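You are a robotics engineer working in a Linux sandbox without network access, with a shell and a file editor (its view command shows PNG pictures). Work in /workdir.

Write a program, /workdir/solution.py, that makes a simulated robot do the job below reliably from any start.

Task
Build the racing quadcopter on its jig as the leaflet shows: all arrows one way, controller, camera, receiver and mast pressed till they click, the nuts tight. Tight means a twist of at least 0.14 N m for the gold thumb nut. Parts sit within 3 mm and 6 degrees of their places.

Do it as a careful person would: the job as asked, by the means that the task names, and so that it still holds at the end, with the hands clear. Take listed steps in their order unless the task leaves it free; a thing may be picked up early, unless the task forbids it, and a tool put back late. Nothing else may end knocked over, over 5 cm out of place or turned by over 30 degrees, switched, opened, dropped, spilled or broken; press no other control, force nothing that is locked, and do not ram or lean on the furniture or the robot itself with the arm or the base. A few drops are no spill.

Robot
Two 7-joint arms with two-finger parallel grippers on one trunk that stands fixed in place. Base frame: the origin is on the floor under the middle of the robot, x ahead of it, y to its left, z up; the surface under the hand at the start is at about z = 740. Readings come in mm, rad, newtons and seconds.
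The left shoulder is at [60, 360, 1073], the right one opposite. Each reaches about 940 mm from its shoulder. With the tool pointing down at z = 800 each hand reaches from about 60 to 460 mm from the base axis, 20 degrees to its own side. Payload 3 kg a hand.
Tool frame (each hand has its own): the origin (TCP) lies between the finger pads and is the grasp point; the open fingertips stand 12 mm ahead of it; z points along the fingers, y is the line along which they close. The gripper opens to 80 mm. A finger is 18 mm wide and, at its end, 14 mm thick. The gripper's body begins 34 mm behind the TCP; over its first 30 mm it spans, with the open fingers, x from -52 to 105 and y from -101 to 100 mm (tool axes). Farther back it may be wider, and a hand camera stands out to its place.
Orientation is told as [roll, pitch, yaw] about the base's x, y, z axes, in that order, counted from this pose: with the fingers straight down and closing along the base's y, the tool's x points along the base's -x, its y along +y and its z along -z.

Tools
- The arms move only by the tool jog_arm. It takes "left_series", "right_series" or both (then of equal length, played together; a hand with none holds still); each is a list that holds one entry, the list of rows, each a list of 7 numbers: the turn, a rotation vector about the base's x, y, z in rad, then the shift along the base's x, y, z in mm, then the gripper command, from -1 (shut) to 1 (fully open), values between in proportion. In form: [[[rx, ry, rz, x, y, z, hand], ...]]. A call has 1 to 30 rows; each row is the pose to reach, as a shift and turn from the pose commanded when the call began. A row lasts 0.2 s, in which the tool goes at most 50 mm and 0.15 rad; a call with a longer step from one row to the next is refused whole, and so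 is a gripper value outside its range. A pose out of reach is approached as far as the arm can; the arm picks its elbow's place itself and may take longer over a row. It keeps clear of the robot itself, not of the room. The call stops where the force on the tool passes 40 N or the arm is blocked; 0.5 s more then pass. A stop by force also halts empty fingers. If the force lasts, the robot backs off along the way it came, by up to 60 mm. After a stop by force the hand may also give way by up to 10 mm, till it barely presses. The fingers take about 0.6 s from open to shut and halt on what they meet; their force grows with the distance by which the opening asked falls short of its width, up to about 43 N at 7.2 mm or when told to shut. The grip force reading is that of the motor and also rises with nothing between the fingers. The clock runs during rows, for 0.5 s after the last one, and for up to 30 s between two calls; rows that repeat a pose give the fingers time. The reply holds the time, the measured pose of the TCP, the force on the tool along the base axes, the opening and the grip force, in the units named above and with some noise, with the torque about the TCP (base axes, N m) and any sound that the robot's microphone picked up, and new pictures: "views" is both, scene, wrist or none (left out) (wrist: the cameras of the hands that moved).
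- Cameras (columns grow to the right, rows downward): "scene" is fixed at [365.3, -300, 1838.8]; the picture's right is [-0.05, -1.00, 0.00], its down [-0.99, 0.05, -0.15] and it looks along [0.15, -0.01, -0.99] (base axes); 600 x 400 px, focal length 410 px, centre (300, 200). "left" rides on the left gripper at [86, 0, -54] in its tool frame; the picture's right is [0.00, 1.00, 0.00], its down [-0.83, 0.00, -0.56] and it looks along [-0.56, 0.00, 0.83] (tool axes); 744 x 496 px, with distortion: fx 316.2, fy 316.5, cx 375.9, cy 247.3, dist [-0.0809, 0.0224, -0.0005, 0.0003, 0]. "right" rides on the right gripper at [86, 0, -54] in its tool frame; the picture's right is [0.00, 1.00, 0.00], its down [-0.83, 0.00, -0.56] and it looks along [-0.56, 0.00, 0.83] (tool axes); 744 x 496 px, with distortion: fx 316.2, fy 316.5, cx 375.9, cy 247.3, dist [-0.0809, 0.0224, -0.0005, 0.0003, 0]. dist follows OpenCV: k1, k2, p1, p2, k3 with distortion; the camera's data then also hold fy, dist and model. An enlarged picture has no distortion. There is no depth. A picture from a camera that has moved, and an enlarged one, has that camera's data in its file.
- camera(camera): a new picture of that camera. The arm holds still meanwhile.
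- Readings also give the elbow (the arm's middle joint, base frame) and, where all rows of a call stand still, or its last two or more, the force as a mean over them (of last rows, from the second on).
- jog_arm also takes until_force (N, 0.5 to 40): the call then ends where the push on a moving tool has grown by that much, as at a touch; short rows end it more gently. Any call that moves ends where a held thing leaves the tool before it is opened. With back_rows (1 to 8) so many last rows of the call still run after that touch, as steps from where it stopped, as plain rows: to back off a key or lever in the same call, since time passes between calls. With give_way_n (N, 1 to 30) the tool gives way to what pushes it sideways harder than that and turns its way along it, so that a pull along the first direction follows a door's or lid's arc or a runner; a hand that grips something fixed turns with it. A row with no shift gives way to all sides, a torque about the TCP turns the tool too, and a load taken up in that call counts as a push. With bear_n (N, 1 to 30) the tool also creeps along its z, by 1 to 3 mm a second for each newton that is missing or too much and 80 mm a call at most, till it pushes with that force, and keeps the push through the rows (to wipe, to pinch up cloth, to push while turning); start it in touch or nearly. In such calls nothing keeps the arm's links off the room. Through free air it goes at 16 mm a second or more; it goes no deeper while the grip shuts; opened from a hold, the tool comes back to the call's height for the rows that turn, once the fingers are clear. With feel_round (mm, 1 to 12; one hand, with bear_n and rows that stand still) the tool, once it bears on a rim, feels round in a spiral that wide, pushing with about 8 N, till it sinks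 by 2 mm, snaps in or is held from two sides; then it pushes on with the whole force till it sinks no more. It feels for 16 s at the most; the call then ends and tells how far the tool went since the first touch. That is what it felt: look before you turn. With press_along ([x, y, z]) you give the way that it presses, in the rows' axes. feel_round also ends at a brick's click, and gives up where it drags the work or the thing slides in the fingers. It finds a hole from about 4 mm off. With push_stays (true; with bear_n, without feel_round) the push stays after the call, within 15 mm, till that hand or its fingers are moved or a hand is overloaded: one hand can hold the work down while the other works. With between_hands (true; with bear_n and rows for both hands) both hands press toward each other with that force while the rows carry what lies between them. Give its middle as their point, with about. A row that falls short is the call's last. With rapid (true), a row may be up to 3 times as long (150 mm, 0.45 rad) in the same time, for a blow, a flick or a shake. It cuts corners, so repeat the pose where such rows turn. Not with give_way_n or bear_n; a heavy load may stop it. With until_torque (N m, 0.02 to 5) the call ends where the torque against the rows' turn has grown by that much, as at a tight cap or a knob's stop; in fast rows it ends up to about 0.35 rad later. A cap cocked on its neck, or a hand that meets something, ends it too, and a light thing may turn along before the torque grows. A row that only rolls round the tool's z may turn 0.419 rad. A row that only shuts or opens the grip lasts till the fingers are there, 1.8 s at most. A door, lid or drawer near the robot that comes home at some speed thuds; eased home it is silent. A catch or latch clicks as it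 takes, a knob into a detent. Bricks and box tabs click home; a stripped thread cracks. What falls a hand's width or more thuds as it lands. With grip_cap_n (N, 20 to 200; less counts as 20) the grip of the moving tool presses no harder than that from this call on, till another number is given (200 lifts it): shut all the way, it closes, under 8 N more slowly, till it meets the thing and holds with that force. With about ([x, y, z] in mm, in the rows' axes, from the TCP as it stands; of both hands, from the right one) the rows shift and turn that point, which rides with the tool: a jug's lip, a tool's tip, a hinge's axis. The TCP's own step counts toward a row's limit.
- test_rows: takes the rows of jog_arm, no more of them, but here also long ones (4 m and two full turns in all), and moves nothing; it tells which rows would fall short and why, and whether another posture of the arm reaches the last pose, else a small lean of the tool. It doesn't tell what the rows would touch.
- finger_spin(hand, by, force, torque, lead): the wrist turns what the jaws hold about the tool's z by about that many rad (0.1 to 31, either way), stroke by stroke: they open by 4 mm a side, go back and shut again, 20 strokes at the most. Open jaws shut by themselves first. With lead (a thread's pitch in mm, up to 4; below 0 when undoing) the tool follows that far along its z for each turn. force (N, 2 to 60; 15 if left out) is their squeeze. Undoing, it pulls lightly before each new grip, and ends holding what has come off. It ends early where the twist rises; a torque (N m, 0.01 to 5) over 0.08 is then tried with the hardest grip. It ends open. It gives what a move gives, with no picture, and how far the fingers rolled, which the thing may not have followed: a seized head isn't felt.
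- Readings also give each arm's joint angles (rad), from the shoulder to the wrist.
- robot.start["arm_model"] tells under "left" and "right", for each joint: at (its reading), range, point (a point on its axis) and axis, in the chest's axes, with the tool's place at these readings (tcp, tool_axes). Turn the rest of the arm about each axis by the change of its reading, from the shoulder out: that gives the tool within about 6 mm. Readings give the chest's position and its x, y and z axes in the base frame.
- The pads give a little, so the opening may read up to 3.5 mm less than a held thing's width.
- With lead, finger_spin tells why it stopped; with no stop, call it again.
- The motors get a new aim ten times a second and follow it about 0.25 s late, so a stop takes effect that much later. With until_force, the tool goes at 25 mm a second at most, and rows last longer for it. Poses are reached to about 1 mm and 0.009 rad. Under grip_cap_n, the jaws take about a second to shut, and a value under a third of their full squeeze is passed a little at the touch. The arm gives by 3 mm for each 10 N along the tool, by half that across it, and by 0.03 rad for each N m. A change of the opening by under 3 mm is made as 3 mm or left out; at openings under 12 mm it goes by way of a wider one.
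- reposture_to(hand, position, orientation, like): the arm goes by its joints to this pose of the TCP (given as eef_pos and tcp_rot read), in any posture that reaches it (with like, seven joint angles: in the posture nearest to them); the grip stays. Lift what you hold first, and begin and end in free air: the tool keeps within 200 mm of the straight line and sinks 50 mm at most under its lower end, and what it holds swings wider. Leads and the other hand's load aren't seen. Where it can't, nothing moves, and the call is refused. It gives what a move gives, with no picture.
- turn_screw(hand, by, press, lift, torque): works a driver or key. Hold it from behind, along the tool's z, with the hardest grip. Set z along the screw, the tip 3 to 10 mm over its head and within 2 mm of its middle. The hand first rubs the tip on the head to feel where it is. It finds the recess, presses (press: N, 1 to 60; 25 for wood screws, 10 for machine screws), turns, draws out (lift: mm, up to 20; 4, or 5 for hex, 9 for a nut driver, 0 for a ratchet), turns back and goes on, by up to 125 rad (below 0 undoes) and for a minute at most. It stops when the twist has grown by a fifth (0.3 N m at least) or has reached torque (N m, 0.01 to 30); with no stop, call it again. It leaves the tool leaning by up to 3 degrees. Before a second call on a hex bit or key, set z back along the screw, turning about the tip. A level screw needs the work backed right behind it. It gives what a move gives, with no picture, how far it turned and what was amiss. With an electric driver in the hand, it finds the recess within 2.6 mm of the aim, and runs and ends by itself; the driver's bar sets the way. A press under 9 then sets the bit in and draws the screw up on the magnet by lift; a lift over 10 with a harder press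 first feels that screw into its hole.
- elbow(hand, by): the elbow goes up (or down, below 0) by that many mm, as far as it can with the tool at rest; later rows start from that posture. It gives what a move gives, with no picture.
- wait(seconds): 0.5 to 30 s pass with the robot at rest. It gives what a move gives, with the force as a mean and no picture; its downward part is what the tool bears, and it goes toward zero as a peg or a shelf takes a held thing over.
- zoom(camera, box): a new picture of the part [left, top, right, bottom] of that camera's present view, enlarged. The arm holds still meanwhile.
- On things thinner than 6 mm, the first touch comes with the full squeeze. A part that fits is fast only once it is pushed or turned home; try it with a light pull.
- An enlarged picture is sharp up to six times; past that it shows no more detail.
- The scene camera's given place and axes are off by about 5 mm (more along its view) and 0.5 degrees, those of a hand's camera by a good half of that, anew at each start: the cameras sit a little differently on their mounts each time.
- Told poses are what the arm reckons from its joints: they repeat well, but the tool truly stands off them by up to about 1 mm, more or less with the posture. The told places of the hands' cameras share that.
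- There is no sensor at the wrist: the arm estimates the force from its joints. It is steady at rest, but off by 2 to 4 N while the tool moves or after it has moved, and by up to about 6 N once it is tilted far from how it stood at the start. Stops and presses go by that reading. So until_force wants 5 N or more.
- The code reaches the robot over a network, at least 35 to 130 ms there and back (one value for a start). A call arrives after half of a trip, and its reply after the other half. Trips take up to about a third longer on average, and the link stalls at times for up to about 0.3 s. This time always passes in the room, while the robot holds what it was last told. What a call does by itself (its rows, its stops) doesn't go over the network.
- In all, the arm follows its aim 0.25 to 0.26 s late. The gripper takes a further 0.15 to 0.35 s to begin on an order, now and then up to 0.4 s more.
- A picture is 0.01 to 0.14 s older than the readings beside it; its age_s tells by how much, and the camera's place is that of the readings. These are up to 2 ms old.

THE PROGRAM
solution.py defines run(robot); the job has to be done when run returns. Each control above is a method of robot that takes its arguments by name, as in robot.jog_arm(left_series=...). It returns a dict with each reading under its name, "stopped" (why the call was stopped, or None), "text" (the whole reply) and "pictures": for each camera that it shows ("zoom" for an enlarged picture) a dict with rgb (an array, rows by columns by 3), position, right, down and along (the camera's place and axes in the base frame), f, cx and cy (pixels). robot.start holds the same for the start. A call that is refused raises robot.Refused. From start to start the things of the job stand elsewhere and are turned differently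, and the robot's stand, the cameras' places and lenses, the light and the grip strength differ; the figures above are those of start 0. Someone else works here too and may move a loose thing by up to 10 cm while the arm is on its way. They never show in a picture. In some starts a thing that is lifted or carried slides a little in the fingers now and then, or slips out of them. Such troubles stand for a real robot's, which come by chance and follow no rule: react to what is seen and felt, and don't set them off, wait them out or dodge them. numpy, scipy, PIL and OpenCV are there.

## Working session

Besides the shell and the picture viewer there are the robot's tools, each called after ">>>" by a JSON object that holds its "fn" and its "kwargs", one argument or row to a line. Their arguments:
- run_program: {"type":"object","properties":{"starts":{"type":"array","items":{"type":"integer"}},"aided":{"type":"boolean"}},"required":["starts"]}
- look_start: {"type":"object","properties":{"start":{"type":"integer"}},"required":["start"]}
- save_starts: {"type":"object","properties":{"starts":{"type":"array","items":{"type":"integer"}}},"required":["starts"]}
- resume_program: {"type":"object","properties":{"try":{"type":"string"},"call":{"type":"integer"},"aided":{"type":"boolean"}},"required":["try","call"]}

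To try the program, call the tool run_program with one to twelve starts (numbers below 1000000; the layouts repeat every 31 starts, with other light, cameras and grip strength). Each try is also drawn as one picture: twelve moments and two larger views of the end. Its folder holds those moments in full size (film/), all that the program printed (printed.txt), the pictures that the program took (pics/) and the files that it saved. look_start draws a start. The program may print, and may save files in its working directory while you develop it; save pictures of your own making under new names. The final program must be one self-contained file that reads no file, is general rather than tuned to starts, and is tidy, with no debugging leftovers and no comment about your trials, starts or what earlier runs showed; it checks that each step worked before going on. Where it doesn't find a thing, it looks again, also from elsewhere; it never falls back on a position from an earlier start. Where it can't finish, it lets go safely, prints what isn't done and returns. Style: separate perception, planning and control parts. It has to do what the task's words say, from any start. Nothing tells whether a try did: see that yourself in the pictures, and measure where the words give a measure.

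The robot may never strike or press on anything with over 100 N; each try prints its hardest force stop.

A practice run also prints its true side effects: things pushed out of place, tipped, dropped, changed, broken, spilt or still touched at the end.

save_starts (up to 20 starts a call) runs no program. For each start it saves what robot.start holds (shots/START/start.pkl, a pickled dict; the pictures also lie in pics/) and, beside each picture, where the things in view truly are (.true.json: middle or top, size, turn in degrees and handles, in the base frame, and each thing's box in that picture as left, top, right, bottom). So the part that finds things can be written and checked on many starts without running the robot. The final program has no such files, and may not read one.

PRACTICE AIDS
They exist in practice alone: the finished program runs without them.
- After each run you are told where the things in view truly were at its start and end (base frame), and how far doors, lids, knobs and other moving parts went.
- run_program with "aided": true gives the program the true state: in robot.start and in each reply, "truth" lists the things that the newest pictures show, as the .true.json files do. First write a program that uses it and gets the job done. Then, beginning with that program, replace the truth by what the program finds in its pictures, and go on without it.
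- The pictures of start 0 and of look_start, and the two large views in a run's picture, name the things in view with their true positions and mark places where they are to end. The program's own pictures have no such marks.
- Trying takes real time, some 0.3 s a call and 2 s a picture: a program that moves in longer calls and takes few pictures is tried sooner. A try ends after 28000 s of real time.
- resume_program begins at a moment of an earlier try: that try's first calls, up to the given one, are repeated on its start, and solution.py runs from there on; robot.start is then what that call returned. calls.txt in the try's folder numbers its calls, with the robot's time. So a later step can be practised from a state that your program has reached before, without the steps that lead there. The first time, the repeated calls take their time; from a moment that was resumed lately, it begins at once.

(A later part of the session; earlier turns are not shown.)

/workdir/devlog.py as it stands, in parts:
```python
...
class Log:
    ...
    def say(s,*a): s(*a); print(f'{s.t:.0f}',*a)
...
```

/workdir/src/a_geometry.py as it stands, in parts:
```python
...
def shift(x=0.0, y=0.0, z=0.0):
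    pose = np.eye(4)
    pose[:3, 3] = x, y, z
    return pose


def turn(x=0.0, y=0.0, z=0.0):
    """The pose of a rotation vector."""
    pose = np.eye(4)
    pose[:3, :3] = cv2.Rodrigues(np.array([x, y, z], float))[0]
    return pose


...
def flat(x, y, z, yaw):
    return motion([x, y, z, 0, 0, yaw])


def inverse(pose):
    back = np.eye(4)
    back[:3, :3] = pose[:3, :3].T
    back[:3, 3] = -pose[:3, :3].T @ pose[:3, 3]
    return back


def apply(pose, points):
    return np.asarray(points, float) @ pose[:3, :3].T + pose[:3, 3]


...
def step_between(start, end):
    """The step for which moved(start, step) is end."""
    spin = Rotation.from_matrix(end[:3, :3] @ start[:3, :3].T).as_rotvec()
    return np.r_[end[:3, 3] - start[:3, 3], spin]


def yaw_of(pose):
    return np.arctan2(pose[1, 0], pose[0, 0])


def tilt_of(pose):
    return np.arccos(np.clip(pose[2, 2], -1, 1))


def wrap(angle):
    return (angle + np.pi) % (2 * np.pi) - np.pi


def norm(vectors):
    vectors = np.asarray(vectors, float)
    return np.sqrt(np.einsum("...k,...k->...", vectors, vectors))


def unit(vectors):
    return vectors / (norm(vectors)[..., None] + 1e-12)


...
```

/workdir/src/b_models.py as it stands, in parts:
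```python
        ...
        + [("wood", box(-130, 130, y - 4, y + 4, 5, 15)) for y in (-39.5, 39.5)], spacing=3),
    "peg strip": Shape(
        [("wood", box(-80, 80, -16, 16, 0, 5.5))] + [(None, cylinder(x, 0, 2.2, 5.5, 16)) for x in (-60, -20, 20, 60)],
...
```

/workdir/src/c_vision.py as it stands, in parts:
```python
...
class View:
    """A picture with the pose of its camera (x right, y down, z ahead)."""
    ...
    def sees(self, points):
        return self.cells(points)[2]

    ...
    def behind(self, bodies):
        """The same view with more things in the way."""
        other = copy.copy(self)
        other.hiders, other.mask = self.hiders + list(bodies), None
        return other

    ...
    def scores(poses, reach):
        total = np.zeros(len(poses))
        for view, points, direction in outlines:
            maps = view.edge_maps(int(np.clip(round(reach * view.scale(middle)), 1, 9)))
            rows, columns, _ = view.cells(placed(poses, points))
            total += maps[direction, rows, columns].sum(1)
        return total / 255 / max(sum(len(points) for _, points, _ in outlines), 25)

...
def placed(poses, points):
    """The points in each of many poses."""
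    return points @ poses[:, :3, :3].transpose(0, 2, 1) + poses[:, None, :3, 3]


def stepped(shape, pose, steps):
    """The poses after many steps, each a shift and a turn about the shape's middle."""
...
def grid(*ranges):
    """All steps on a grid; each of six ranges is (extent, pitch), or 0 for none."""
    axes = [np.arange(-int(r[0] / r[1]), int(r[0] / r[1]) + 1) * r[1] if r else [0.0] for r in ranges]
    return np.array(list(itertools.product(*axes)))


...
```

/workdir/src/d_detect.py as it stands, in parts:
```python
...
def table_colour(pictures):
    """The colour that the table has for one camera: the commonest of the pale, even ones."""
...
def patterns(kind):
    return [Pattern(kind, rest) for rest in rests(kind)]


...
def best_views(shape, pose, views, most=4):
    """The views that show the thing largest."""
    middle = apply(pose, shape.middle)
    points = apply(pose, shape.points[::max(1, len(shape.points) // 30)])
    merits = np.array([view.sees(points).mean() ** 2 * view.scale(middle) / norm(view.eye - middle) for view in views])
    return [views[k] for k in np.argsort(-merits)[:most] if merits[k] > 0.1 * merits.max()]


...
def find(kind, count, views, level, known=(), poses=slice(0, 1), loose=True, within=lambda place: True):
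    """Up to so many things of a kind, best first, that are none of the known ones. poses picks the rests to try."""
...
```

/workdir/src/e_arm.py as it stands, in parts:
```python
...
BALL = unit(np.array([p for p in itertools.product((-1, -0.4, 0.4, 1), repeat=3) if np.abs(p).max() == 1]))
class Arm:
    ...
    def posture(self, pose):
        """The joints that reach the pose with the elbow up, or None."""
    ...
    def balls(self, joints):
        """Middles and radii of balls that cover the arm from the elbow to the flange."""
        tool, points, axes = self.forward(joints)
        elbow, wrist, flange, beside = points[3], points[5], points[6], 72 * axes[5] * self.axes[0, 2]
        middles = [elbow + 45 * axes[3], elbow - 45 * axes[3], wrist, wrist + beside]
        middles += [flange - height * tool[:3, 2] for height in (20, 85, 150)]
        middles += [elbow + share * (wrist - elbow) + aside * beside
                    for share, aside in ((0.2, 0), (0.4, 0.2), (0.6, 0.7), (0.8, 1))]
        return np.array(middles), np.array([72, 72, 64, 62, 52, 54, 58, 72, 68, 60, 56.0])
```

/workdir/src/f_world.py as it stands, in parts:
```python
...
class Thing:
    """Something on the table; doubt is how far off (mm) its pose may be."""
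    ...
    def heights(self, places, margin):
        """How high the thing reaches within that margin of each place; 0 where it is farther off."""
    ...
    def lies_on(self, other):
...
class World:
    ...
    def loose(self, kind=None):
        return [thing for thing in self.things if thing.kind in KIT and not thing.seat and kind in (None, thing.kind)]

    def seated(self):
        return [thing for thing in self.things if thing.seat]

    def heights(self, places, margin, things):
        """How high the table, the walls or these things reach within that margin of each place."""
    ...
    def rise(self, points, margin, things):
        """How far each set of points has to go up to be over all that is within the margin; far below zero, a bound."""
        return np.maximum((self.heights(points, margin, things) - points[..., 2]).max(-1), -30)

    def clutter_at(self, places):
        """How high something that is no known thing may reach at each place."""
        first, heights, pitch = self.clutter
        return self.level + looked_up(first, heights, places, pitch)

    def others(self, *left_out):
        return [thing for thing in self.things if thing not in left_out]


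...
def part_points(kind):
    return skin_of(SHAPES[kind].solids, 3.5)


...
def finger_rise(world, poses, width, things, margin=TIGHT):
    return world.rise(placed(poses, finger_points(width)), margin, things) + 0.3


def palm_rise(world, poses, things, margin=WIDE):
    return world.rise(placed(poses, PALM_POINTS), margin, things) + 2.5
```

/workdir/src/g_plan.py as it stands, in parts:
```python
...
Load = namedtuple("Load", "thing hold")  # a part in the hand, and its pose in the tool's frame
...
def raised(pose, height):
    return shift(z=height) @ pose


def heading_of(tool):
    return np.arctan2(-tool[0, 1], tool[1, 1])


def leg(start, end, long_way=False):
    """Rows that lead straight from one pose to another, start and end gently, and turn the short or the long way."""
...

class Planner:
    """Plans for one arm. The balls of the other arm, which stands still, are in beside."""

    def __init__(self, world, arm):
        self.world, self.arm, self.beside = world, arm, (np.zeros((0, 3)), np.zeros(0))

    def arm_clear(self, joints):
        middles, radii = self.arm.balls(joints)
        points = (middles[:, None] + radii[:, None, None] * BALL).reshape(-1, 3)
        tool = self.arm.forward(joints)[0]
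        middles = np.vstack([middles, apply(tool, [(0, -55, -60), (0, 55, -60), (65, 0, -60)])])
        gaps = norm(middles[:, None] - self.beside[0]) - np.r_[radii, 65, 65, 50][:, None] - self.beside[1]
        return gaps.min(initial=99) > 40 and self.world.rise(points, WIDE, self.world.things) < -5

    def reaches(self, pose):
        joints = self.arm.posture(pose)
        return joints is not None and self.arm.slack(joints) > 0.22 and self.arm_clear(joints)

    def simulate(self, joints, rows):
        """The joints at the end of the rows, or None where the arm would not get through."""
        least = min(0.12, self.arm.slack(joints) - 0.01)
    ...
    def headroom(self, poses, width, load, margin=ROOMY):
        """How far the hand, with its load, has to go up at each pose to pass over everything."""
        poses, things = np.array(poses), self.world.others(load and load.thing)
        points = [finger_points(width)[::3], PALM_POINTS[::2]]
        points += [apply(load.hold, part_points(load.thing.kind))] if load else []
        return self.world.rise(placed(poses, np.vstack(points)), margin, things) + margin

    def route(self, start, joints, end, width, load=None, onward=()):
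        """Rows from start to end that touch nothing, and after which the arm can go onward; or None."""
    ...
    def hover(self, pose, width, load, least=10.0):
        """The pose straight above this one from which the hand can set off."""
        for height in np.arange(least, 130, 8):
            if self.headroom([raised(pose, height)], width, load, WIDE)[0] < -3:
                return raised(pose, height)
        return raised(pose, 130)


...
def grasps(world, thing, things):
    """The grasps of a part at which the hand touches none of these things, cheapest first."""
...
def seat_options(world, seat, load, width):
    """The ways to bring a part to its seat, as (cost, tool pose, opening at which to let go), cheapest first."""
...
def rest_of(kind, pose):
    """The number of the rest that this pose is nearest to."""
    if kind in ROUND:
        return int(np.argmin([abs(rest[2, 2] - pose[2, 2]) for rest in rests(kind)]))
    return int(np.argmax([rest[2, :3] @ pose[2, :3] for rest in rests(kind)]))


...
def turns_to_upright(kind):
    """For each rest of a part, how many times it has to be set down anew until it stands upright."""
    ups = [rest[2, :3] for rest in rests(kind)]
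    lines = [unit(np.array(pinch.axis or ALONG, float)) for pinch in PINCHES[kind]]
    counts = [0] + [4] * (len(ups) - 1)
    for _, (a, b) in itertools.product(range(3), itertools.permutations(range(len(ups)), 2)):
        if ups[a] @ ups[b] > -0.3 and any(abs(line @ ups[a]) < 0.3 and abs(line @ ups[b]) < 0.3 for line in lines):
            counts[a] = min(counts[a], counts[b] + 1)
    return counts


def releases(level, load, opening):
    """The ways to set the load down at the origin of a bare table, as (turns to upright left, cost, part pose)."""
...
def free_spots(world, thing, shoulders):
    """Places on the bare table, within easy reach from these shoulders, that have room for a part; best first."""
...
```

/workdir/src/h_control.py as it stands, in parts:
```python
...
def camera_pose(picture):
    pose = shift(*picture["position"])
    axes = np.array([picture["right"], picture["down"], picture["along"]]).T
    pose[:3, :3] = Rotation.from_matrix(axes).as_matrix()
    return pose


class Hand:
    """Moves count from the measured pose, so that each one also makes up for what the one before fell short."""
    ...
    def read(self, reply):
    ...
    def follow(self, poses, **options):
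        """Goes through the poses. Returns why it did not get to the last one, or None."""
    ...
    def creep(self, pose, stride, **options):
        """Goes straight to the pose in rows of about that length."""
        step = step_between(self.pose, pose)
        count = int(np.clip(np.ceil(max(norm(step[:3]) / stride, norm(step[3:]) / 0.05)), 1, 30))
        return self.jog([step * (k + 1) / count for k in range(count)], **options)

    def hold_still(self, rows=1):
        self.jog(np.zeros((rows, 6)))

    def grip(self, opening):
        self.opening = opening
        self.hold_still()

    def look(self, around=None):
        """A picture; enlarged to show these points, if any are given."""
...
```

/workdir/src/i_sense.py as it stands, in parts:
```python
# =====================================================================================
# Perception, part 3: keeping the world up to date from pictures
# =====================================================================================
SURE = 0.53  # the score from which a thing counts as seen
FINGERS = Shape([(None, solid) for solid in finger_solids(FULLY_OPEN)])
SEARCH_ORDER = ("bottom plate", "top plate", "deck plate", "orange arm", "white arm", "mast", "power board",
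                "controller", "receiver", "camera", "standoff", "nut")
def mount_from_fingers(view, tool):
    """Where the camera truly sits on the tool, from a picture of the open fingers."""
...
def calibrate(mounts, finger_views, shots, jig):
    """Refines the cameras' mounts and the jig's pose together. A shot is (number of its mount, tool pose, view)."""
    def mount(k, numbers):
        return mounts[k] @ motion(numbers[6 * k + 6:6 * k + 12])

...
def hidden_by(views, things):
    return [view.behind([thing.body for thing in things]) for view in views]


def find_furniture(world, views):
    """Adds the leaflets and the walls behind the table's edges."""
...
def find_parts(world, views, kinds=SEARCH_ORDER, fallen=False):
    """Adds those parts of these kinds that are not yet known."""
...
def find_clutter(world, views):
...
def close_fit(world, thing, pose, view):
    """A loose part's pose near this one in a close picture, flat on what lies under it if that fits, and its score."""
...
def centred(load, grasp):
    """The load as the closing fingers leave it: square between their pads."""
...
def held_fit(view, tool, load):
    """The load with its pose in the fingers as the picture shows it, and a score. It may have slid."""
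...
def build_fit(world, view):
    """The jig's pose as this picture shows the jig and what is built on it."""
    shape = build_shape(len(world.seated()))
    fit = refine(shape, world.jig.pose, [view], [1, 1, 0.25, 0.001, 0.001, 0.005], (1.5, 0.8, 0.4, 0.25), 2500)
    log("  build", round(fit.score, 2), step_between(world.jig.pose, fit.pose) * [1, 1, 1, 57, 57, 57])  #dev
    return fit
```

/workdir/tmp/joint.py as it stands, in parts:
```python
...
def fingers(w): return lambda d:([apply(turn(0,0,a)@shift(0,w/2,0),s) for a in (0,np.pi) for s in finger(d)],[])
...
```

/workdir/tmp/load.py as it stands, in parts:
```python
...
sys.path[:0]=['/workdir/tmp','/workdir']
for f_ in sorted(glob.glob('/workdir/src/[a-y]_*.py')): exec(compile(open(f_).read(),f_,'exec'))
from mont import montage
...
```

```bash
cd /workdir && python3 - <<'EOF'
s=open('src/e_arm.py').read()
s=s.replace('''"""Middles and radii of balls that cover the arm from the elbow to the flange."""''','''"""Middles and radii of balls that cover the arm from the elbow on; the last three cover the hand."""''')
s=s.replace("        return np.array(middles), np.array([72, 72, 64, 62, 52, 54, 58, 72, 68, 60, 56.0])",
"        middles += list(apply(tool, [(0, -55, -60), (0, 55, -60), (65, 0, -60)]))\n        return np.array(middles), np.array([72, 72, 64, 62, 52, 54, 58, 72, 68, 60, 56, 65, 65, 50.0])")
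open('src/e_arm.py','w').write(s)
s=open('src/g_plan.py').read()
a=s.index('class Planner:'); b=s.index('    def reaches(')
s=s[:a]+'''class Planner:
    """Plans for one arm, while the other one stands still; its balls are in beside."""

    def __init__(self, world, arm, beside):
        self.world, self.arm, self.beside = world, arm, beside

    def arm_clear(self, joints):
        middles, radii = self.arm.balls(joints)
        gaps = norm(middles[:, None] - self.beside[0]) - radii[:, None] - self.beside[1]
        points = (middles[:, None] + radii[:, None, None] * BALL)[:-3].reshape(-1, 3)
        return gaps.min() > 40 and self.world.rise(points, WIDE, self.world.things) < -5

'''+s[b:]
open('src/g_plan.py','w').write(s)
EOF
cat > src/j_job.py <<'EOF'
# =====================================================================================
# Control, part 2: the job
# =====================================================================================

TABLE_LEVEL = 740.0  # roughly; the jig's pictures tell it better
PARKS = {"left": shift(360, 520, 1000) @ TOOL_DOWN, "right": shift(380, -380, 990) @ TOOL_DOWN}
STATIONS = {  # for each round of looking: the camera's place from the jig, how steeply it looks down, and its turn
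    "right": [[(-220, -230, 80, 0), (30, -240, 65, 0), (10, 0, 65, 0), (-220, 30, 80, 0)],
              [(-280, -120, 88, 0), (-100, -240, 75, -35), (90, -230, 58, -20), (-90, 60, 75, 20)]],
    "left": [[(-220, 390, 80, 0), (-110, 220, 68, 0), (10, 400, 65, 0)],
             [(-270, 280, 88, 0), (-100, 430, 75, -25), (70, 330, 58, 0)]]}
NUT_TORQUE, CLICK_FORCE = 0.22, 33.0


class Unfinished(Exception):
    """The job cannot go on."""


def turn_between(start, end):
    return abs(wrap(heading_of(end) - heading_of(start)))


class Job:
    def __init__(self, robot):
        self.robot, self.world = robot, World(TABLE_LEVEL)
        log.world = self.world  #dev
        self.left, self.right = self.hands = Hand(robot, "left"), Hand(robot, "right")
        self.planners = {hand: Planner(self.world, hand.arm, other.arm.balls(other.arm.posture(PARKS[other.side])))
                         for hand, other in (self.hands, self.hands[::-1])}
        self.working = None

    # ---- moving about

    def travel(self, hand, pose, onward=()):
        """Takes the hand to a pose in free air, with the other one out of the way. Returns whether it got there."""
        if self.working not in (None, hand):
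            self.park(self.working)
        self.working = hand
        self.lift_clear(hand)
        if abs(hand.joints[2]) > 0.3:
            hand.use("elbow", by=200)
        rows = self.planners[hand].route(hand.pose, hand.joints, pose, max(hand.width, hand.opening), hand.load, onward)
        stopped = hand.follow(rows) if rows else "no route"
        if stopped:  #dev
            log.say("travel", hand.side, stopped, pose[:3, 3].round())  #dev
        return not stopped

    def lift_clear(self, hand, least=0.0):
        above = self.planners[hand].hover(hand.pose, hand.width, hand.load, least)
        if above[2, 3] > hand.pose[2, 3] + 0.5:
            hand.follow(leg(hand.pose, above))

    def park(self, hand):
        if not self.travel(hand, PARKS[hand.side]):
            hand.go(raised(hand.pose, 100))
            if not self.travel(hand, PARKS[hand.side]):
                raise Unfinished(f"the {hand.side} arm finds no way back")
        self.working = None

    def look_from(self, hand, place, elevation, yaw=0.0):
        """A picture from about that place of the camera, or None if the hand cannot get there."""
        pose = turn(z=yaw) @ turn(y=elevation + np.arcsin((TOOL_DOWN @ hand.mount)[2, 2])) @ TOOL_DOWN
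        back = unit((hand.arm.shoulder - place) * [1, 1, 0])
        for distance in range(0, 200, 20):
            pose[:3, 3] = place + distance * back - pose[:3, :3] @ hand.mount[:3, 3]
            if self.planners[hand].reaches(pose) and self.planners[hand].headroom([pose], FULLY_OPEN, None)[0] < 0:
                hand.opening = FULLY_OPEN
                if self.travel(hand, pose):
                    hand.hold_still()
                    return hand.look()
        return None

    def tour(self, hand, number):
        """Pictures of the hand's side of the table, each with the tool's pose."""
        shots = []
        for x, y, elevation, yaw in STATIONS[hand.side][number % 2]:
            view = self.look_from(hand, self.world.jig.middle + [x, y, 330], elevation * DEG, yaw * DEG)
            shots += [(hand.pose, view)] if view else []
        return shots

    # ---- finding things

    def find_jig(self):
        picture = self.robot.camera(camera="scene")["pictures"]["scene"]
        views = [View(picture, camera_pose(picture), neutral=table_colour([picture["rgb"]]))]
        for y in (-200, -350, -50, None):
            for entry in find("jig", 1, views, self.world.level, loose=False):
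                log("jig", entry.pose[:3, 3], entry.score)  #dev
                if entry.score > 0.45:
                    return Thing("jig", entry.pose, 1.0)
            self.world.jig = Thing("jig", shift(600, y or 0, self.world.level), 1.0)
            views += filter(None, [y and self.look_from(self.right, np.array([500, y, 1080.0]), 65 * DEG)])
        raise Unfinished("the jig is not to be seen")

    def survey(self):
        """Finds the jig, sets the cameras right by it and by the fingers, and then finds everything else."""
        world = self.world
        for hand in self.hands:
            hand.go(PARKS[hand.side])
        world.jig = self.find_jig()
        world.things.append(world.jig)
        shots, finger_views = [], []
        for number, hand in enumerate((self.left, self.right)):
            own = self.tour(hand, 0)
            finger_view, score = mount_from_fingers(hand.look(apply(hand.pose, FINGERS.corners * 1.1)), hand.pose)
            log("fingers", hand.side, round(score, 2), step_between(hand.mount, finger_view.camera))  #dev
            hand.mount, hand.neutral = finger_view.camera, table_colour([view.rgb for _, view in own])
            finger_views.append(finger_view)
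            shots += [(number, tool, view) for tool, view in own]
        views = [view for _, _, view in shots]

        def remount():
            for number, tool, view in shots:
                view.camera, view.neutral, view.mask = tool @ self.hands[number].mount, self.hands[number].neutral, None

        remount()
        pose = max(find("jig", 1, views, world.level, loose=False) or [Found("jig", world.jig.pose, 0)]).pose
        mounts, pose, score = calibrate([hand.mount for hand in self.hands], finger_views, shots, pose)
        log("calibrated", round(score, 2), pose[:3, 3], yaw_of(pose) / DEG, [step_between(h.mount, m) * [1, 1, 1, 1e3, 1e3, 1e3] for h, m in zip(self.hands, mounts)])  #dev
        self.left.mount, self.right.mount = mounts
        world.jig.put(flat(*pose[:3, 3], yaw_of(pose)), 0.3)
        world.level = pose[2, 3]
        remount()
        find_furniture(world, views)
        find_parts(world, views, SEARCH_ORDER[:3] + ("rack", "peg strip") + SEARCH_ORDER[3:])
        find_clutter(world, views)
        log("missing", KIT - Counter(thing.kind for thing in world.things), [(t.kind, t.middle.round()) for t in world.things if t.kind not in KIT], world.walls)  #dev

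    def search(self, kind, near=None):
        """Looks for lost parts: round the place given, then all over the table, till one more of this kind is known."""
        world, count = self.world, len(self.world.loose(kind))
        if near is not None:
            hand = min(self.hands, key=lambda hand: norm((near - hand.arm.shoulder)[:2]) - 150 * (hand is self.working))
            views = [self.look_from(hand, near + [-90, y, 230], 66 * DEG, -y / 250) for y in (-70, 70)]
            self.take_stock([view for view in views if view], [kind])
        for number in (1, 0):
            if len(world.loose(kind)) > count:
                return
            self.take_stock([view for hand in self.hands[::-1] for _, view in self.tour(hand, number)], SEARCH_ORDER)

    def take_stock(self, views, kinds):
        """Forgets the parts that are no longer where they were, and looks for them and for these kinds."""
        gone = [thing for thing in self.world.loose() if missed_in(views, thing, self.world)]
        log("stock", kinds[:2], "gone", [thing.kind for thing in gone])  #dev
        self.world.things = self.world.others(*gone)
        kinds = {*kinds, *(thing.kind for thing in gone)}
        find_parts(self.world, views, [kind for kind in SEARCH_ORDER if kind in kinds], fallen=True)

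    def lose(self, thing, near):
        log.say("lost", thing.kind, near.round())  #dev
        self.world.things = self.world.others(thing)
        self.search(thing.kind, near)

    def inspect(self, hand, thing):
        """Measures a part, and those beside it, from close by. Returns whether it is still there."""
        view = hand.look(apply(shift(*thing.middle), box(-1, 1, -1, 1, 0, 0) * 38).tolist()
                         + apply(thing.pose, thing.shape.corners * 1.15).tolist())
        pose, score = close_fit(self.world, thing, thing.pose, view)
        log("inspect", thing.kind, round(score, 2), step_between(thing.pose, pose) * [1, 1, 1, 57, 57, 57])  #dev
        if score < SURE:
            return False
        thing.put(pose, 0.4)
        for other in self.world.loose():
            if other.doubt > 1 and norm(other.middle - thing.middle) < 60 + other.shape.radius:
                if view.sees(apply(other.pose, other.shape.points)).mean() > 0.7:
                    pose, score = close_fit(self.world, other, other.pose, view)
                    if score > SURE + 0.1:
                        other.put(pose, 0.8)
        return True

    # ---- choosing how to handle a part

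    def seat_poses(self, seat, load, width, start):
        """The (tool pose, opening to let go) pairs with which the right hand can seat the load, best first."""
        options = seat_options(self.world, seat, load, width)
        options.sort(key=lambda option: option[0] + 0.1 * turn_between(start, option[1]) + 0.15 * abs(heading_of(option[1])))
        return ((pose, opening) for _, pose, opening in options if self.planners[self.right].reaches(pose))

    def direct_grasps(self, thing, seat, options):
        for grasp in options:
            if grasp.firm and self.planners[self.right].reaches(grasp.pose):
                load = Load(thing, inverse(grasp.pose) @ thing.pose)
                if next(self.seat_poses(seat, load, grasp.pinch.width, grasp.pose), None):
                    yield grasp

    def set_downs(self, hand, load, width, start):
        """Tool poses at which to let go of the load so that it is nearer to being seated, each with the part's rest."""
        world, thing = self.world, load.thing
        opening, things = min(width + 9, FULLY_OPEN), world.others(thing)
        seat = next(seat for seat in SEATS[len(world.seated()):] if seat.kind == thing.kind)
        spots = free_spots(world, thing, [hand.arm.shoulder, self.right.arm.shoulder])
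        for (turns, _, pose, rest), spot in itertools.product(releases(world.level, load, opening)[:2], spots):
            ahead = heading_of(start) - heading_of(pose @ inverse(load.hold))
            frames = np.array([flat(*spot, 0, ahead + k * np.pi / 6) for k in sorted(range(-6, 6), key=abs)])
            tools = frames @ pose @ inverse(load.hold)
            outline_points = placed(frames @ raised(rest, world.level), part_points(thing.kind))
            free = (world.heights(outline_points[..., :2], ROOMY, things).max(1) < world.level + 1)
            free &= (world.clutter_at(outline_points) > world.level + 1).mean(1) < 0.1
            free &= (finger_rise(world, tools, opening, things, WIDE) < 0.6) & (palm_rise(world, tools, things) < 0.6)
            for frame, tool in zip(frames[free], tools[free]):
                if self.planners[hand].reaches(tool):
                    then = Thing(thing.kind, frame @ raised(rest, world.level), 1.0)
                    if turns or self.could_seat(then, seat, things):
                        yield tool, then.pose

    def could_seat(self, thing, seat, things):
        return any(grasp.firm and self.planners[self.right].reaches(grasp.pose) and self.planners[self.right].reaches(
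            self.world.jig.pose @ seat.pose @ inverse(thing.pose) @ grasp.pose if thing.kind not in ROUND else grasp.pose)
            for grasp in grasps(self.world, thing, things))

    def plan(self, thing, seat, hands):
        """How to take a part: (hand, grasp, whether it can go straight to the seat), or None."""
        options = grasps(self.world, thing, self.world.others(thing))

        def effort(hand, grasp):
            return grasp.cost + 0.25 * turn_between(hand.pose, grasp.pose) + 0.1 * abs(heading_of(grasp.pose))

        def open_way(hand, grasp):
            planner = self.planners[hand]
            viewpoint, above = planner.viewpoint(grasp), planner.hover(grasp.pose, grasp.opening, None)
            return all(pose is not None and planner.reaches(pose) for pose in (viewpoint, above))

        if seat and self.right in hands:
            for grasp in self.direct_grasps(thing, seat, sorted(options, key=lambda grasp: effort(self.right, grasp))):
                if open_way(self.right, grasp):
                    return self.right, grasp, True
        ranked = []
        for hand, grasp in itertools.product(hands, options):
            if self.planners[hand].reaches(grasp.pose):
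                load = Load(thing, inverse(grasp.pose) @ thing.pose)
                for turns, cost, _, _ in releases(self.world.level, load, grasp.opening)[:1]:
                    ranked.append((10 * turns + cost + effort(hand, grasp) + 0.3 * (hand is self.left), hand, grasp, load))
        for _, hand, grasp, load in sorted(ranked, key=lambda entry: entry[0])[:12]:
            if open_way(hand, grasp) and next(self.set_downs(hand, load, grasp.pinch.width, grasp.pose), None):
                return hand, grasp, False
        return None

    def in_the_way(self, thing):
        """A loose part that lies on this one or keeps the hand from it, or None."""
        near = sorted((other for other in self.world.loose() if other is not thing),
                      key=lambda other: thing.shape.gaps(apply(inverse(thing.pose) @ other.pose, other.shape.points)).min())
        tall = [other for other in near if other.high[2] > self.world.level + 40 and norm(other.middle - thing.middle) < 190]
        for count in (1, 2, 3):
            for group in itertools.combinations(dict.fromkeys(near[:4] + tall), count):
                if any(self.planners[hand].reaches(grasp.pose) for hand in self.hands
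                       for grasp in grasps(self.world, thing, self.world.others(thing, *group))):
                    return group[0]
        return None

    # ---- handling a part

    def take(self, thing, seat):
        """Picks a part up. Returns (hand, whether it can go straight to the seat), or None."""
        hand, grasp, _ = self.plan(thing, seat, self.hands) or (None, None, None)
        if hand is None:
            return None
        planner = self.planners[hand]
        hand.opening = FULLY_OPEN
        if not self.travel(hand, planner.viewpoint(grasp)):
            return False
        hand.hold_still()
        if not self.inspect(hand, thing):
            self.lose(thing, thing.middle)
            return False
        _, grasp, direct = self.plan(thing, seat, [hand]) or (None, None, None)
        if grasp is None:
            return False
        log("take", thing.kind, hand.side, "direct" if direct else "relay", grasp.pinch.point, round(grasp.cost, 2), grasp.pose[:3, 3], round(tilt_of(grasp.pose @ TOOL_DOWN) / DEG), round(heading_of(grasp.pose) / DEG))  #dev
        above = planner.hover(grasp.pose, FULLY_OPEN, None)
        if not self.travel(hand, above, leg(above, grasp.pose)):
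            return False
        hand.grip(grasp.opening)
        if hand.creep(raised(grasp.pose, 3), 5, until_force=9) or hand.creep(grasp.pose, 2, until_force=9):
            if hand.pose[2, 3] > grasp.pose[2, 3] + 1.5:
                log.say("bumped", thing.kind, (hand.pose - grasp.pose)[:3, 3])  #dev
                hand.go(above)
                self.take_stock([hand.look()], [])
                return False
        load = centred(Load(thing, inverse(hand.pose) @ thing.pose), grasp)
        hand.grip(0.0)
        log("gripped", hand.width, grasp.pinch.width)  #dev
        if not -4.5 < hand.width - grasp.pinch.width < 2.5 or hand.width < 1:
            log.say("missed", thing.kind, hand.width)  #dev
            hand.grip(grasp.opening)
            hand.go(above)
            return False
        hand.load, hand.held_width = load, hand.width
        hand.creep(raised(hand.pose, 12), 4)
        self.lift_clear(hand, 20)
        return (hand, direct) if self.check_load(hand) else False

    def check_load(self, hand, view=None):
        """Measures how the part lies in the fingers. If it is gone, looks for it and returns False."""
        thing = hand.load.thing
        if hand.width > hand.held_width - 4.5 and hand.width > 1:
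            view = view or hand.look(apply(hand.pose @ hand.load.hold, thing.shape.corners * 1.3))
            load, score = held_fit(view, hand.pose, hand.load)
            hand.load = load if score > 0.35 else hand.load
            return True
        hand.load = None
        self.lose(thing, hand.pose[:3, 3] * [1, 1, 0] + self.world.level * UP)
        return False

    def let_go(self, hand, opening, pose, doubt):
        thing, hand.load = hand.load.thing, None
        hand.grip(opening)
        thing.put(pose, doubt)
        hand.creep(raised(hand.pose, 10), 4)
        self.lift_clear(hand)

    def set_down(self, hand):
        """Puts the load on a free spot of the table."""
        planner, width = self.planners[hand], hand.width + 1.5
        for tool, pose in itertools.islice(self.set_downs(hand, hand.load, width, hand.pose), 12):
            above = planner.hover(tool, width, hand.load)
            log("set down", hand.load.thing.kind, pose[:3, 3], round(tilt_of(tool @ TOOL_DOWN) / DEG))  #dev
            if self.travel(hand, above, leg(above, tool)):
                hold = hand.load.hold
                if self.check_load(hand):
                    lowest = [apply(tool @ each, hand.load.thing.shape.corners)[:, 2].min() for each in (hold, hand.load.hold)]
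                    hand.creep(raised(tool, lowest[0] - lowest[1] + 3), 4, until_force=7) or hand.creep(
                        raised(tool, lowest[0] - lowest[1] - 0.4), 1.2, until_force=6)
                    self.let_go(hand, min(width + 9, FULLY_OPEN), pose, 2.0)
                return
            if hand.width < hand.held_width - 4.5 and not self.check_load(hand):
                return
        raise Unfinished(f"there is no place to set the {hand.load.thing.kind} down")

    def seat_load(self, hand, seat):
        """Brings the load over its pins, lowers it onto them and makes it fast. Returns whether it is home."""
        world, planner, thing, width = self.world, self.planners[hand], hand.load.thing, hand.width + 1.5
        for tool, opening in itertools.islice(self.seat_poses(seat, hand.load, width, hand.pose), 6):
            above = planner.hover(raised(tool, seat.entry), width, hand.load)
            if self.travel(hand, above, leg(above, tool)):
                break
            if hand.width < hand.held_width - 4.5 and not self.check_load(hand):
                return False
        else:
            self.set_down(hand)
            return False
        for attempt in range(4):
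            hand.creep(raised(tool, seat.entry + 6), 5, until_force=9)
            hand.hold_still()
            corners = thing.shape.corners * 1.15
            view = hand.look(np.vstack([apply(hand.pose @ hand.load.hold, corners),
                                        apply(world.jig.pose @ seat.pose, np.vstack([corners, box(-35, 35, -35, 35, 0, 0)]))]))
            if not self.check_load(hand, view):
                return False
            home = build_fit(world, view.behind([(thing.shape, hand.pose @ hand.load.hold)])).pose @ seat.pose
            if seat.kind in ROUND:
                home = home @ turn(z=wrap(heading_of(hand.pose) - heading_of(home @ inverse(hand.load.hold))))
            tool = home @ inverse(hand.load.hold)
            for height in (4.0, 2.2, 0.8):
                hand.creep(raised(tool, seat.entry + height), 3)
            log("  aligned", step_between(raised(tool, seat.entry), hand.pose) * [1, 1, 1, 57, 57, 57])  #dev
            hand.creep(raised(tool, seat.entry - 4), 1.0, until_force=6)
            log("  probed", step_between(raised(tool, seat.entry), hand.pose) * [1, 1, 1, 57, 57, 57], hand.force, hand.stopped)  #dev
            if hand.pose[2, 3] < tool[2, 3] + seat.entry - 2.2:
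                break
            log.say("no entry", seat.kind)  #dev
        else:
            self.lift_clear(hand, 10)
            self.set_down(hand)
            return False
        if not hand.stopped:
            hand.creep(raised(tool, -2.5), 3, until_force=9)
        log("  down", step_between(tool, hand.pose) * [1, 1, 1, 57, 57, 57], hand.force, hand.stopped)  #dev
        if seat.fastening == "click":
            hand.creep(raised(tool, -14), 1.5, until_force=CLICK_FORCE - 6)
            log("  pressed", step_between(tool, hand.pose) * [1, 1, 1, 57, 57, 57], hand.force, hand.stopped)  #dev
        if seat.fastening == "thread":
            for _ in range(3):
                hand.use("finger_spin", by=25, force=15, torque=NUT_TORQUE, lead=0.8)
                log("  spun", step_between(tool, hand.pose)[:3], hand.text.replace("\n", " | ")[:300])  #dev
                if hand.stopped:
                    break
        self.let_go(hand, opening, world.jig.pose @ seat.pose, 0.0)
        thing.seat = seat
        return True

    # ---- the order of work

    def fetch(self, thing, seat, depth=0):
        """One step toward seating a part or, with no seat, toward having it upright on a free spot."""
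        cover = next((other for other in self.world.loose() if other is not thing and other.lies_on(thing)), None)
        taken = None if cover and depth < 2 else self.take(thing, seat)
        if taken is None:
            other = cover or self.in_the_way(thing)
            log.say("blocked", thing.kind, thing.middle.round(), other and other.kind)  #dev
            if other and depth < 3:
                self.fetch(other, None, depth + 1)
            else:
                self.lose(thing, thing.middle)
        elif taken:
            hand, direct = taken
            return self.seat_load(hand, seat) if direct else self.set_down(hand)
        return False

    def clear_jig(self):
        for _ in range(12):
            on_jig = [thing for thing in self.world.loose() if thing.lies_on(self.world.jig) and thing.kind != SEATS[0].kind]
            if not on_jig:
                return
            self.fetch(on_jig[0], None)
        raise Unfinished("the jig cannot be cleared")

    def fill(self, seat):
        home, tried = (self.world.jig.pose @ seat.pose)[:3, 3], Counter()
        for _ in range(12):
            if not self.world.loose(seat.kind):
                self.search(seat.kind)
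            if not self.world.loose(seat.kind):
                raise Unfinished(f"no {seat.kind} is to be seen")
            thing = min(self.world.loose(seat.kind), key=lambda thing: norm(thing.middle - home) + 60 * tried[thing])
            tried[thing] += 1
            if self.fetch(thing, seat):
                log("SEATED", seat.kind)  #dev
                return
        raise Unfinished(f"the {seat.kind} does not go onto its place")

    def withdraw(self):
        for hand in self.hands:
            hand.opening = FULLY_OPEN
            if self.working is hand:
                self.park(hand)


def run(robot):
    job = Job(robot)
    try:
        job.survey()
        job.clear_jig()
        for seat in SEATS[:LIMIT]:
            job.fill(seat)
    except Unfinished as trouble:
        left = ", ".join(seat.kind for seat in SEATS[len(job.world.seated()):])
        print(f"Stopped: {trouble}. Not fitted: {left}.")
    job.withdraw()
EOF
cat >> src/i_sense.py <<'EOF'


def missed_in(views, thing, world):
    """Whether the pictures show the place of a part well, and show that it is not there."""
    tall = [other for other in world.others(thing, world.jig) if other.high[2] > thing.high[2] and other.shape.radius > 50]
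    views = best_views(thing.shape, thing.pose, hidden_by(views, tall), 3)
    points = apply(thing.pose, thing.shape.points)
    if not views or max(view.sees(points).mean() for view in views) < 0.8:
        return False
    poses = stepped(thing.shape, thing.pose, grid((3, 1.5), (3, 1.5), 0, 0, 0, 0))
    return patterns(thing.kind)[rest_of(thing.kind, thing.pose)].scores(poses, views).max() < 0.55
EOF
cat > dev.py <<'EOF'
import glob,pickle,time,sys
sys.path.insert(0,'/workdir')
for f_ in sorted(glob.glob('/workdir/src/[a-y]_*.py')): exec(compile(open(f_).read(),f_,'exec'))
np.set_printoptions(suppress=True,precision=2,linewidth=170)
import devlog; log=devlog.Log(); LIMIT=99
cv2.setNumThreads(1)
EOF
cat > solution.py <<'EOF'
exec(open('/workdir/dev.py').read())
LIMIT=2
EOF
sed -i 's/^for f_ in sorted/log=lambda *a:None\nfor f_ in sorted/' tmp/load.py; python3 -c "
import time;t=time.time();exec(open('tmp/load.py').read());print(time.time()-t)"
```

```text
0.640068769454956
```

>>> {"fn": "run_program", "kwargs": {
  "starts": [32,34],
  "aided": true
}}

```text
start 32: the program crashed; ended at 48 s after 41 calls; force stops 0; side effects: none; picture: runs/010_start32/film.png
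truly, at the start (base frame, mm): bottom plate middle [825.0, 179.0, 770.0], turned 144.0 degrees; orange motor arm middle [359.0, -214.0, 757.0], turned -55.0 degrees; orange motor arm middle [464.0, -323.0, 757.0], turned -80.0 degrees; white motor arm middle [561.0, -378.0, 757.0], turned -90.0 degrees; white motor arm middle [661.0, -405.0, 757.0], turned 32.0 degrees; grey deck plate middle [578.0, -121.0, 757.0], turned 81.0 degrees; blue power board middle [401.0, -439.0, 744.0], turned -81.0 degrees; purple standoff middle [664.0, -33.0, 761.0], turned -117.0 degrees; purple standoff middle [599.0, 277.0, 755.0], turned -172.0 degrees; purple standoff middle [466.0, -28.0, 755.0], turned -2.0 degrees; purple standoff middle [773.0, 25.0, 755.0], turned 172.0 degrees; top plate middle [435.0, 260.0, 746.0], turned 129.0 degrees; red flight controller middle [796.0, -397.0, 745.0], turned -171.0 degrees; yellow nose camera middle [652.0, -489.0, 749.0], turned -28.0 degrees; green tail receiver middle [761.0, -289.0, 748.0], turned 29.0 degrees; white compass mast middle [703.0, 280.0, 762.0], turned 96.0 degrees
truly, at the end (base frame, mm): bottom plate middle [825.0, 179.0, 770.0], turned 144.0 degrees; orange motor arm middle [359.0, -214.0, 757.0], turned -55.0 degrees; orange motor arm middle [464.0, -323.0, 757.0], turned -80.0 degrees; white motor arm middle [561.0, -378.0, 757.0], turned -90.0 degrees; white motor arm middle [661.0, -405.0, 757.0], turned 32.0 degrees; grey deck plate middle [578.0, -121.0, 757.0], turned 81.0 degrees; blue power board middle [401.0, -439.0, 744.0], turned -81.0 degrees; purple standoff middle [664.0, -33.0, 761.0], turned -117.0 degrees; purple standoff middle [599.0, 277.0, 755.0], turned -172.0 degrees; purple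 standoff middle [466.0, -28.0, 755.0], turned -2.0 degrees; purple standoff middle [773.0, 25.0, 755.0], turned 172.0 degrees; top plate middle [435.0, 260.0, 746.0], turned 129.0 degrees; red flight controller middle [796.0, -397.0, 745.0], turned -171.0 degrees; yellow nose camera middle [652.0, -489.0, 749.0], turned -28.0 degrees; green tail receiver middle [761.0, -289.0, 748.0], turned 29.0 degrees; white compass mast middle [703.0, 280.0, 762.0], turned 96.0 degrees
Traceback (most recent call last):
  File "/workdir/src/j_job.py", line 432, in run
    job.clear_jig()
    ~~~~~~~~~~~~~^^
  File "/workdir/src/j_job.py", line 404, in clear_jig
    self.fetch(on_jig[0], None)
    ~~~~~~~~~~^^^^^^^^^^^^^^^^^
  File "/workdir/src/j_job.py", line 386, in fetch
    taken = None if cover and depth < 2 else self.take(thing, seat)
                                             ~~~~~~~~~^^^^^^^^^^^^^
  File "/workdir/src/j_job.py", line 254, in take
    hand, grasp, _ = self.plan(thing, seat, self.hands) or (None, None, None)
                     ~~~~~~~~~^^^^^^^^^^^^^^^^^^^^^^^^^
  File "/workdir/src/j_job.py", line 213, in plan
    options = grasps(self.world, thing, self.world.others(thing))
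  File "/workdir/src/g_plan.py", line 145, in grasps
    options = list(pinch_poses(thing.pose, pinch))
  File "/workdir/src/g_plan.py", line 135, in pinch_poses
    for closing in [unit(across * [1, 1, 0])] * (abs(across[2]) < 0.27) + [across] * (abs(across[2]) > 0.14):
                   ~~~~~~~~~~~~~~~~~~~~~~~~~~~^~~~~~~~~~~~~~~~~~~~~~~~~
TypeError: can't multiply sequence by non-int of type 'numpy.bool'

start 34: the program crashed; ended at 38 s after 34 calls; force stops 0; side effects: none; picture: runs/010_start34/film.png
truly, at the start (base frame, mm): bottom plate middle [740.0, 97.0, 781.0], turned -99.0 degrees; orange motor arm middle [719.0, -382.0, 757.0], turned 82.0 degrees; orange motor arm middle [594.0, -390.0, 757.0], turned -66.0 degrees; white motor arm middle [726.0, -267.0, 757.0], turned -173.0 degrees; white motor arm middle [430.0, -363.0, 757.0], turned 49.0 degrees; grey deck plate middle [430.0, 96.0, 751.0], turned 107.0 degrees; blue power board middle [461.0, -477.0, 744.0], turned 71.0 degrees; purple standoff middle [505.0, -41.0, 755.0], turned -50.0 degrees; purple standoff middle [842.0, 271.0, 755.0], turned -135.0 degrees; purple standoff middle [713.0, -167.0, 761.0], turned 45.0 degrees; purple standoff middle [430.0, 287.0, 755.0], turned -129.0 degrees; top plate middle [466.0, -153.0, 749.0], turned -172.0 degrees; red flight controller middle [822.0, -391.0, 745.0], turned 92.0 degrees; yellow nose camera middle [415.0, -244.0, 749.0], turned -47.0 degrees; green tail receiver middle [717.0, -483.0, 748.0], turned 168.0 degrees; white compass mast middle [784.0, 241.0, 762.0], turned -154.0 degrees
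truly, at the end (base frame, mm): bottom plate middle [740.0, 97.0, 781.0], turned -99.0 degrees; orange motor arm middle [719.0, -382.0, 757.0], turned 82.0 degrees; orange motor arm middle [594.0, -390.0, 757.0], turned -66.0 degrees; white motor arm middle [726.0, -267.0, 757.0], turned -173.0 degrees; white motor arm middle [430.0, -363.0, 757.0], turned 49.0 degrees; grey deck plate middle [430.0, 96.0, 751.0], turned 107.0 degrees; blue power board middle [461.0, -477.0, 744.0], turned 71.0 degrees; purple standoff middle [505.0, -41.0, 755.0], turned -50.0 degrees; purple standoff middle [842.0, 271.0, 755.0], turned -135.0 degrees; purple standoff middle [713.0, -167.0, 761.0], turned 45.0 degrees; purple standoff middle [430.0, 287.0, 755.0], turned -129.0 degrees; top plate middle [466.0, -153.0, 749.0], turned -172.0 degrees; red flight controller middle [822.0, -391.0, 745.0], turned 92.0 degrees; yellow nose camera middle [415.0, -244.0, 749.0], turned -47.0 degrees; green tail receiver middle [717.0, -483.0, 748.0], turned 168.0 degrees; white compass mast middle [784.0, 241.0, 762.0], turned -154.0 degrees
Traceback (most recent call last):
  File "/workdir/src/j_job.py", line 432, in run
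    job.clear_jig()
    ~~~~~~~~~~~~~^^
  File "/workdir/src/j_job.py", line 404, in clear_jig
    self.fetch(on_jig[0], None)
    ~~~~~~~~~~^^^^^^^^^^^^^^^^^
  File "/workdir/src/j_job.py", line 386, in fetch
    taken = None if cover and depth < 2 else self.take(thing, seat)
                                             ~~~~~~~~~^^^^^^^^^^^^^
  File "/workdir/src/j_job.py", line 254, in take
    hand, grasp, _ = self.plan(thing, seat, self.hands) or (None, None, None)
                     ~~~~~~~~~^^^^^^^^^^^^^^^^^^^^^^^^^
  File "/workdir/src/j_job.py", line 213, in plan
    options = grasps(self.world, thing, self.world.others(thing))
  File "/workdir/src/g_plan.py", line 145, in grasps
    options = list(pinch_poses(thing.pose, pinch))
  File "/workdir/src/g_plan.py", line 135, in pinch_poses
    for closing in [unit(across * [1, 1, 0])] * (abs(across[2]) < 0.27) + [across] * (abs(across[2]) > 0.14):
                   ~~~~~~~~~~~~~~~~~~~~~~~~~~~^~~~~~~~~~~~~~~~~~~~~~~~~
TypeError: can't multiply sequence by non-int of type 'numpy.bool'
```

```bash
cd /workdir && sed -i 's/\[unit(across \* \[1, 1, 0\])\] \* (abs(across\[2\]) < 0.27) + \[across\] \* (abs(across\[2\]) > 0.14)/[unit(across * [1, 1, 0])] * int(abs(across[2]) < 0.27) + [across] * int(abs(across[2]) > 0.14)/' src/g_plan.py && ls runs/010_start32 | tr '\n' ' '; cat runs/010_start32/log.txt | grep -v view; grep -v view runs/010_start34/log.txt | head -8; head -30 runs/010_start32/calls_log.txt | cut -c1-250
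```

```text
calls.txt calls_log.txt film film.png log.txt pics printed.txt solution.py v001.pkl v002.pkl v003.pkl v004.pkl v005.pkl v006.pkl v007.pkl v008.pkl v009.pkl v010.pkl v011.pkl v012.pkl    4.9 jig [ 660.01 -129.56  740.  ] 0.4106690663361108
   8.2 jig [ 662.41 -118.83  740.01] 0.32072364957547717
  11.1 jig [639.47 181.61 739.97] 0.3143345431569141
  15.1 jig [ 645.7  -117.68  739.77] 0.6052100577076075
  31.8 fingers left 0.68 [ 3.25  0.11 -6.39  0.   -0.   -0.  ]
  48.0 fingers right 0.64 [-4.06 -2.52 -1.29  0.    0.   -0.  ]
  48.0 calibrated 0.42 [ 655.91 -116.69  740.24] -94.56306767080234 [array([ 0.08,  0.29,  0.12,  1.04, -1.46,  2.  ]), array([ 0.17,  0.23,  0.19,  4.65, -2.96, -0.5 ])]
  48.0 found bottom plate [826. 178. 768.] 0.79 8
  48.0 found top plate [436. 259. 746.] 0.83 0
  48.0 found deck plate [ 578. -122.  758.] 0.78 0
  48.0 found rack [668. 113. 747.] 0.62 0
  48.0 found peg strip [583. 216. 748.] 0.84 0
  48.0 found orange arm [ 359. -216.  758.] 0.77 0
  48.0 found orange arm [ 464. -324.  757.] 0.77 0
  48.0 found white arm [ 560. -380.  757.] 0.81 0
  48.0 found white arm [ 661. -406.  757.] 0.81 0
  48.0 found mast [703. 279. 762.] 0.73 0
  48.0 found power board [ 400. -440.  745.] 0.81 0
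  48.0 found controller [ 795. -398.  745.] 0.63 0
  48.0 found receiver [ 761. -290.  749.] 0.72 0
  48.0 found camera [ 652. -490.  752.] 0.66 88
  48.0 found standoff [774.  24. 755.] 0.71 0
  48.0 found standoff [466. -29. 753.] 0.71 1
  48.0 found standoff [599. 276. 755.] 0.69 0
  48.0 found standoff [664. -34. 760.] 0.65 0
  48.0 found nut [418. 170. 746.] 0.87 0
  48.0 found nut [ 658. -307.  746.] 0.86 0
  48.0 found nut [ 601. -266.  746.] 0.86 0
  48.0 found nut [ 780. -497.  746.] 0.82 0
  48.0 missing Counter() [('jig', array([ 656., -117.,  753.])), ('leaflet', array([913., 598., 874.])), ('leaflet', array([ 912., -121.,  873.])), ('rack', array([668., 113., 747.])), ('peg strip', array([583., 216., 748.]))] [(array([ 0., -1.,  0.]), np.float64(532.6894534299968)), (array([ 1., -0.,  0.]), np.float64(1027.9146814889446))]
   4.4 jig [620.68 186.31 740.01] 0.31954658755750653
   8.9 jig [ 656.63 -112.33  740.01] 0.3896325724860474
  11.7 jig [ 650.41 -120.55  739.93] 0.5338332071796169
  22.6 fingers left 0.7 [-4.16  2.57  5.28  0.   -0.   -0.  ]
  37.4 fingers right 0.67 [-0.03  3.03 -5.18  0.    0.   -0.  ]
  37.4 calibrated 0.8 [ 648.93 -119.93  739.63] -89.99918595122567 [array([-0.23,  0.05, -0.41,  0.54,  5.47,  0.27]), array([ 0.04,  0.12,  0.02,  2.68, -0.09, -0.65])]
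  37.4 found bottom plate [739.  96. 780.] 0.78 0
  37.4 found top plate [ 466. -153.  749.] 0.84 3
   -> 0.0 l [ 658.6  167.7 1081.5] F[0. 0. 0.] w80.0 q[0.09 0.33]   
   -> 0.0 r [ 536.9 -359.  1078.3] F[0. 0. 0.] w80.0 q[ 0. -0.]   
   jog left n=12 last=[   0.     0.     0.  -298.6  352.3  -81.5    1. ] {}
   -> 3.0 l [359.8 519.4 999.6] F[ 2.4  0.3 -0.7] w80.0 q[-0.33 -0.32]  ["left joints allow a turn about the tool's z of: [4.014, -3.316]"] {"left joints allow a turn about the tool's z of": [4.014, -3.316]}
   jog right n=6 last=[  -0.     0.    -0.  -156.9  -21.   -88.3    1. ] {}
   -> 4.9 r [ 379.9 -380.4  989.7] F[ 1.1 -1.1 -0.8] w80.0 q[-0.04 -0.05]  ["right joints allow a turn about the tool's z of: [2.967, -4.363]"] {"right joints allow a turn about the tool's z of": [2.967, -4.363]}
   4.9 jig [ 660.01 -129.56  740.  ] 0.4106690663361108
   jog right n=7 last=[ -0.     0.16  -0.   197.48 179.24  22.85   1.  ] {}
   -> 7.3 r [ 577.5 -200.6 1012.7] F[ 0.5 -3.5  0.7] w80.0 q[0.17 0.28]  ["right joints allow a turn about the tool's z of: [1.745, -3.84]"] {"right joints allow a turn about the tool's z of": [1.745, -3.84]}
   jog right n=1 last=[0. 0. 0. 0. 0. 0. 1.] {}
   -> 8.2 r [ 577.4 -200.8 1012.6] F[ 0.5 -3.3  0.9] w80.0 q[0.17 0.28]  ["right joints allow a turn about the tool's z of: [1.745, -3.84]"] {'left_mean force': [1.83, 0.77, -0.1], 'right_mean force': [0.55, -3.46, 0.9], "right joints allow a turn ab
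   view 1
   8.2 jig [ 662.41 -118.83  740.01] 0.32072364957547717
   jog right n=5 last=[  -0.     -0.01    0.     -0.02 -150.36   -0.05    1.  ] {}
   -> 10.3 r [ 577.3 -351.  1012.4] F[ 0.3 -0.6 -2.3] w80.0 q[0.04 0.02]  ["right joints allow a turn about the tool's z of: [1.92, -3.665]"] {"right joints allow a turn about the tool's z of": [1.92, -3.665]}
   jog right n=1 last=[0. 0. 0. 0. 0. 0. 1.] {}
   -> 11.1 r [ 577.3 -351.2 1012.5] F[ 0.3  0.  -1.6] w80.0 q[0.04 0.02]  ["right joints allow a turn about the tool's z of: [1.92, -3.665]"] {'left_mean force': [1.89, 0.49, 0.12], 'right_mean force': [0.34, -0.1, -1.66], "right joints allow a turn 
   view 2
  11.1 jig [639.47 181.61 739.97] 0.3143345431569141
   jog right n=8 last=[ -0.    -0.     0.     0.08 300.04   0.05   1.  ] {}
   -> 14.2 r [ 577.4  -51.1 1012.7] F[-0.7 -2.2 -0.6] w80.0 q[0.26 0.53]  ["right joints allow a turn about the tool's z of: [1.571, -4.712]"] {"right joints allow a turn about the tool's z of": [1.571, -4.712]}
   jog right n=1 last=[0. 0. 0. 0. 0. 0. 1.] {}
   -> 15.1 r [ 577.4  -51.3 1012.7] F[-0.6 -2.1 -0.5] w80.0 q[0.26 0.53]  ["right joints allow a turn about the tool's z of: [1.571, -4.712]"] {'left_mean force': [1.93, 0.86, 0.61], 'right_mean force': [-0.67, -2.19, -0.54], "right joints allow a tu
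   view 3
  15.1 jig [ 645.7  -117.68  739.77] 0.6052100577076075
   jog right n=10 last=[   0.     -0.16   -0.   -197.4  -328.7   -22.7     1.  ] {}
   -> 18.3 r [ 379.5 -379.8  990.1] F[-1.5 -1.6 -0.9] w80.0 q[-0.06 -0.03]  ["right joints allow a turn about the tool's z of: [2.967, -4.363]"] {"right joints allow a turn about the tool's z of": [2.967, -4.363]}
   -> 19.5 l [360.2 519.3 999.6] F[ 1.3 -1.3  0.6] w80.0 q[-0.06 -0.46]  ['left hand out of reach, approached as far as the arm can: row 1'] {'left hand out of reach, approached as far as the arm can': 'row 1'}
   jog left n=8 last=[   0.      0.42    0.    122.41 -247.38   -0.92    1.  ] {}
   -> 22.5 l [482.5 272.3 998.7] F[ 1.8 -1.2 -1.5] w80.0 q[0.33 0.14]  ["left joints allow a turn about the tool's z of: [3.665, -1.92]"] {"left joints allow a turn about the tool's z of": [3.665, -1.92]}
```

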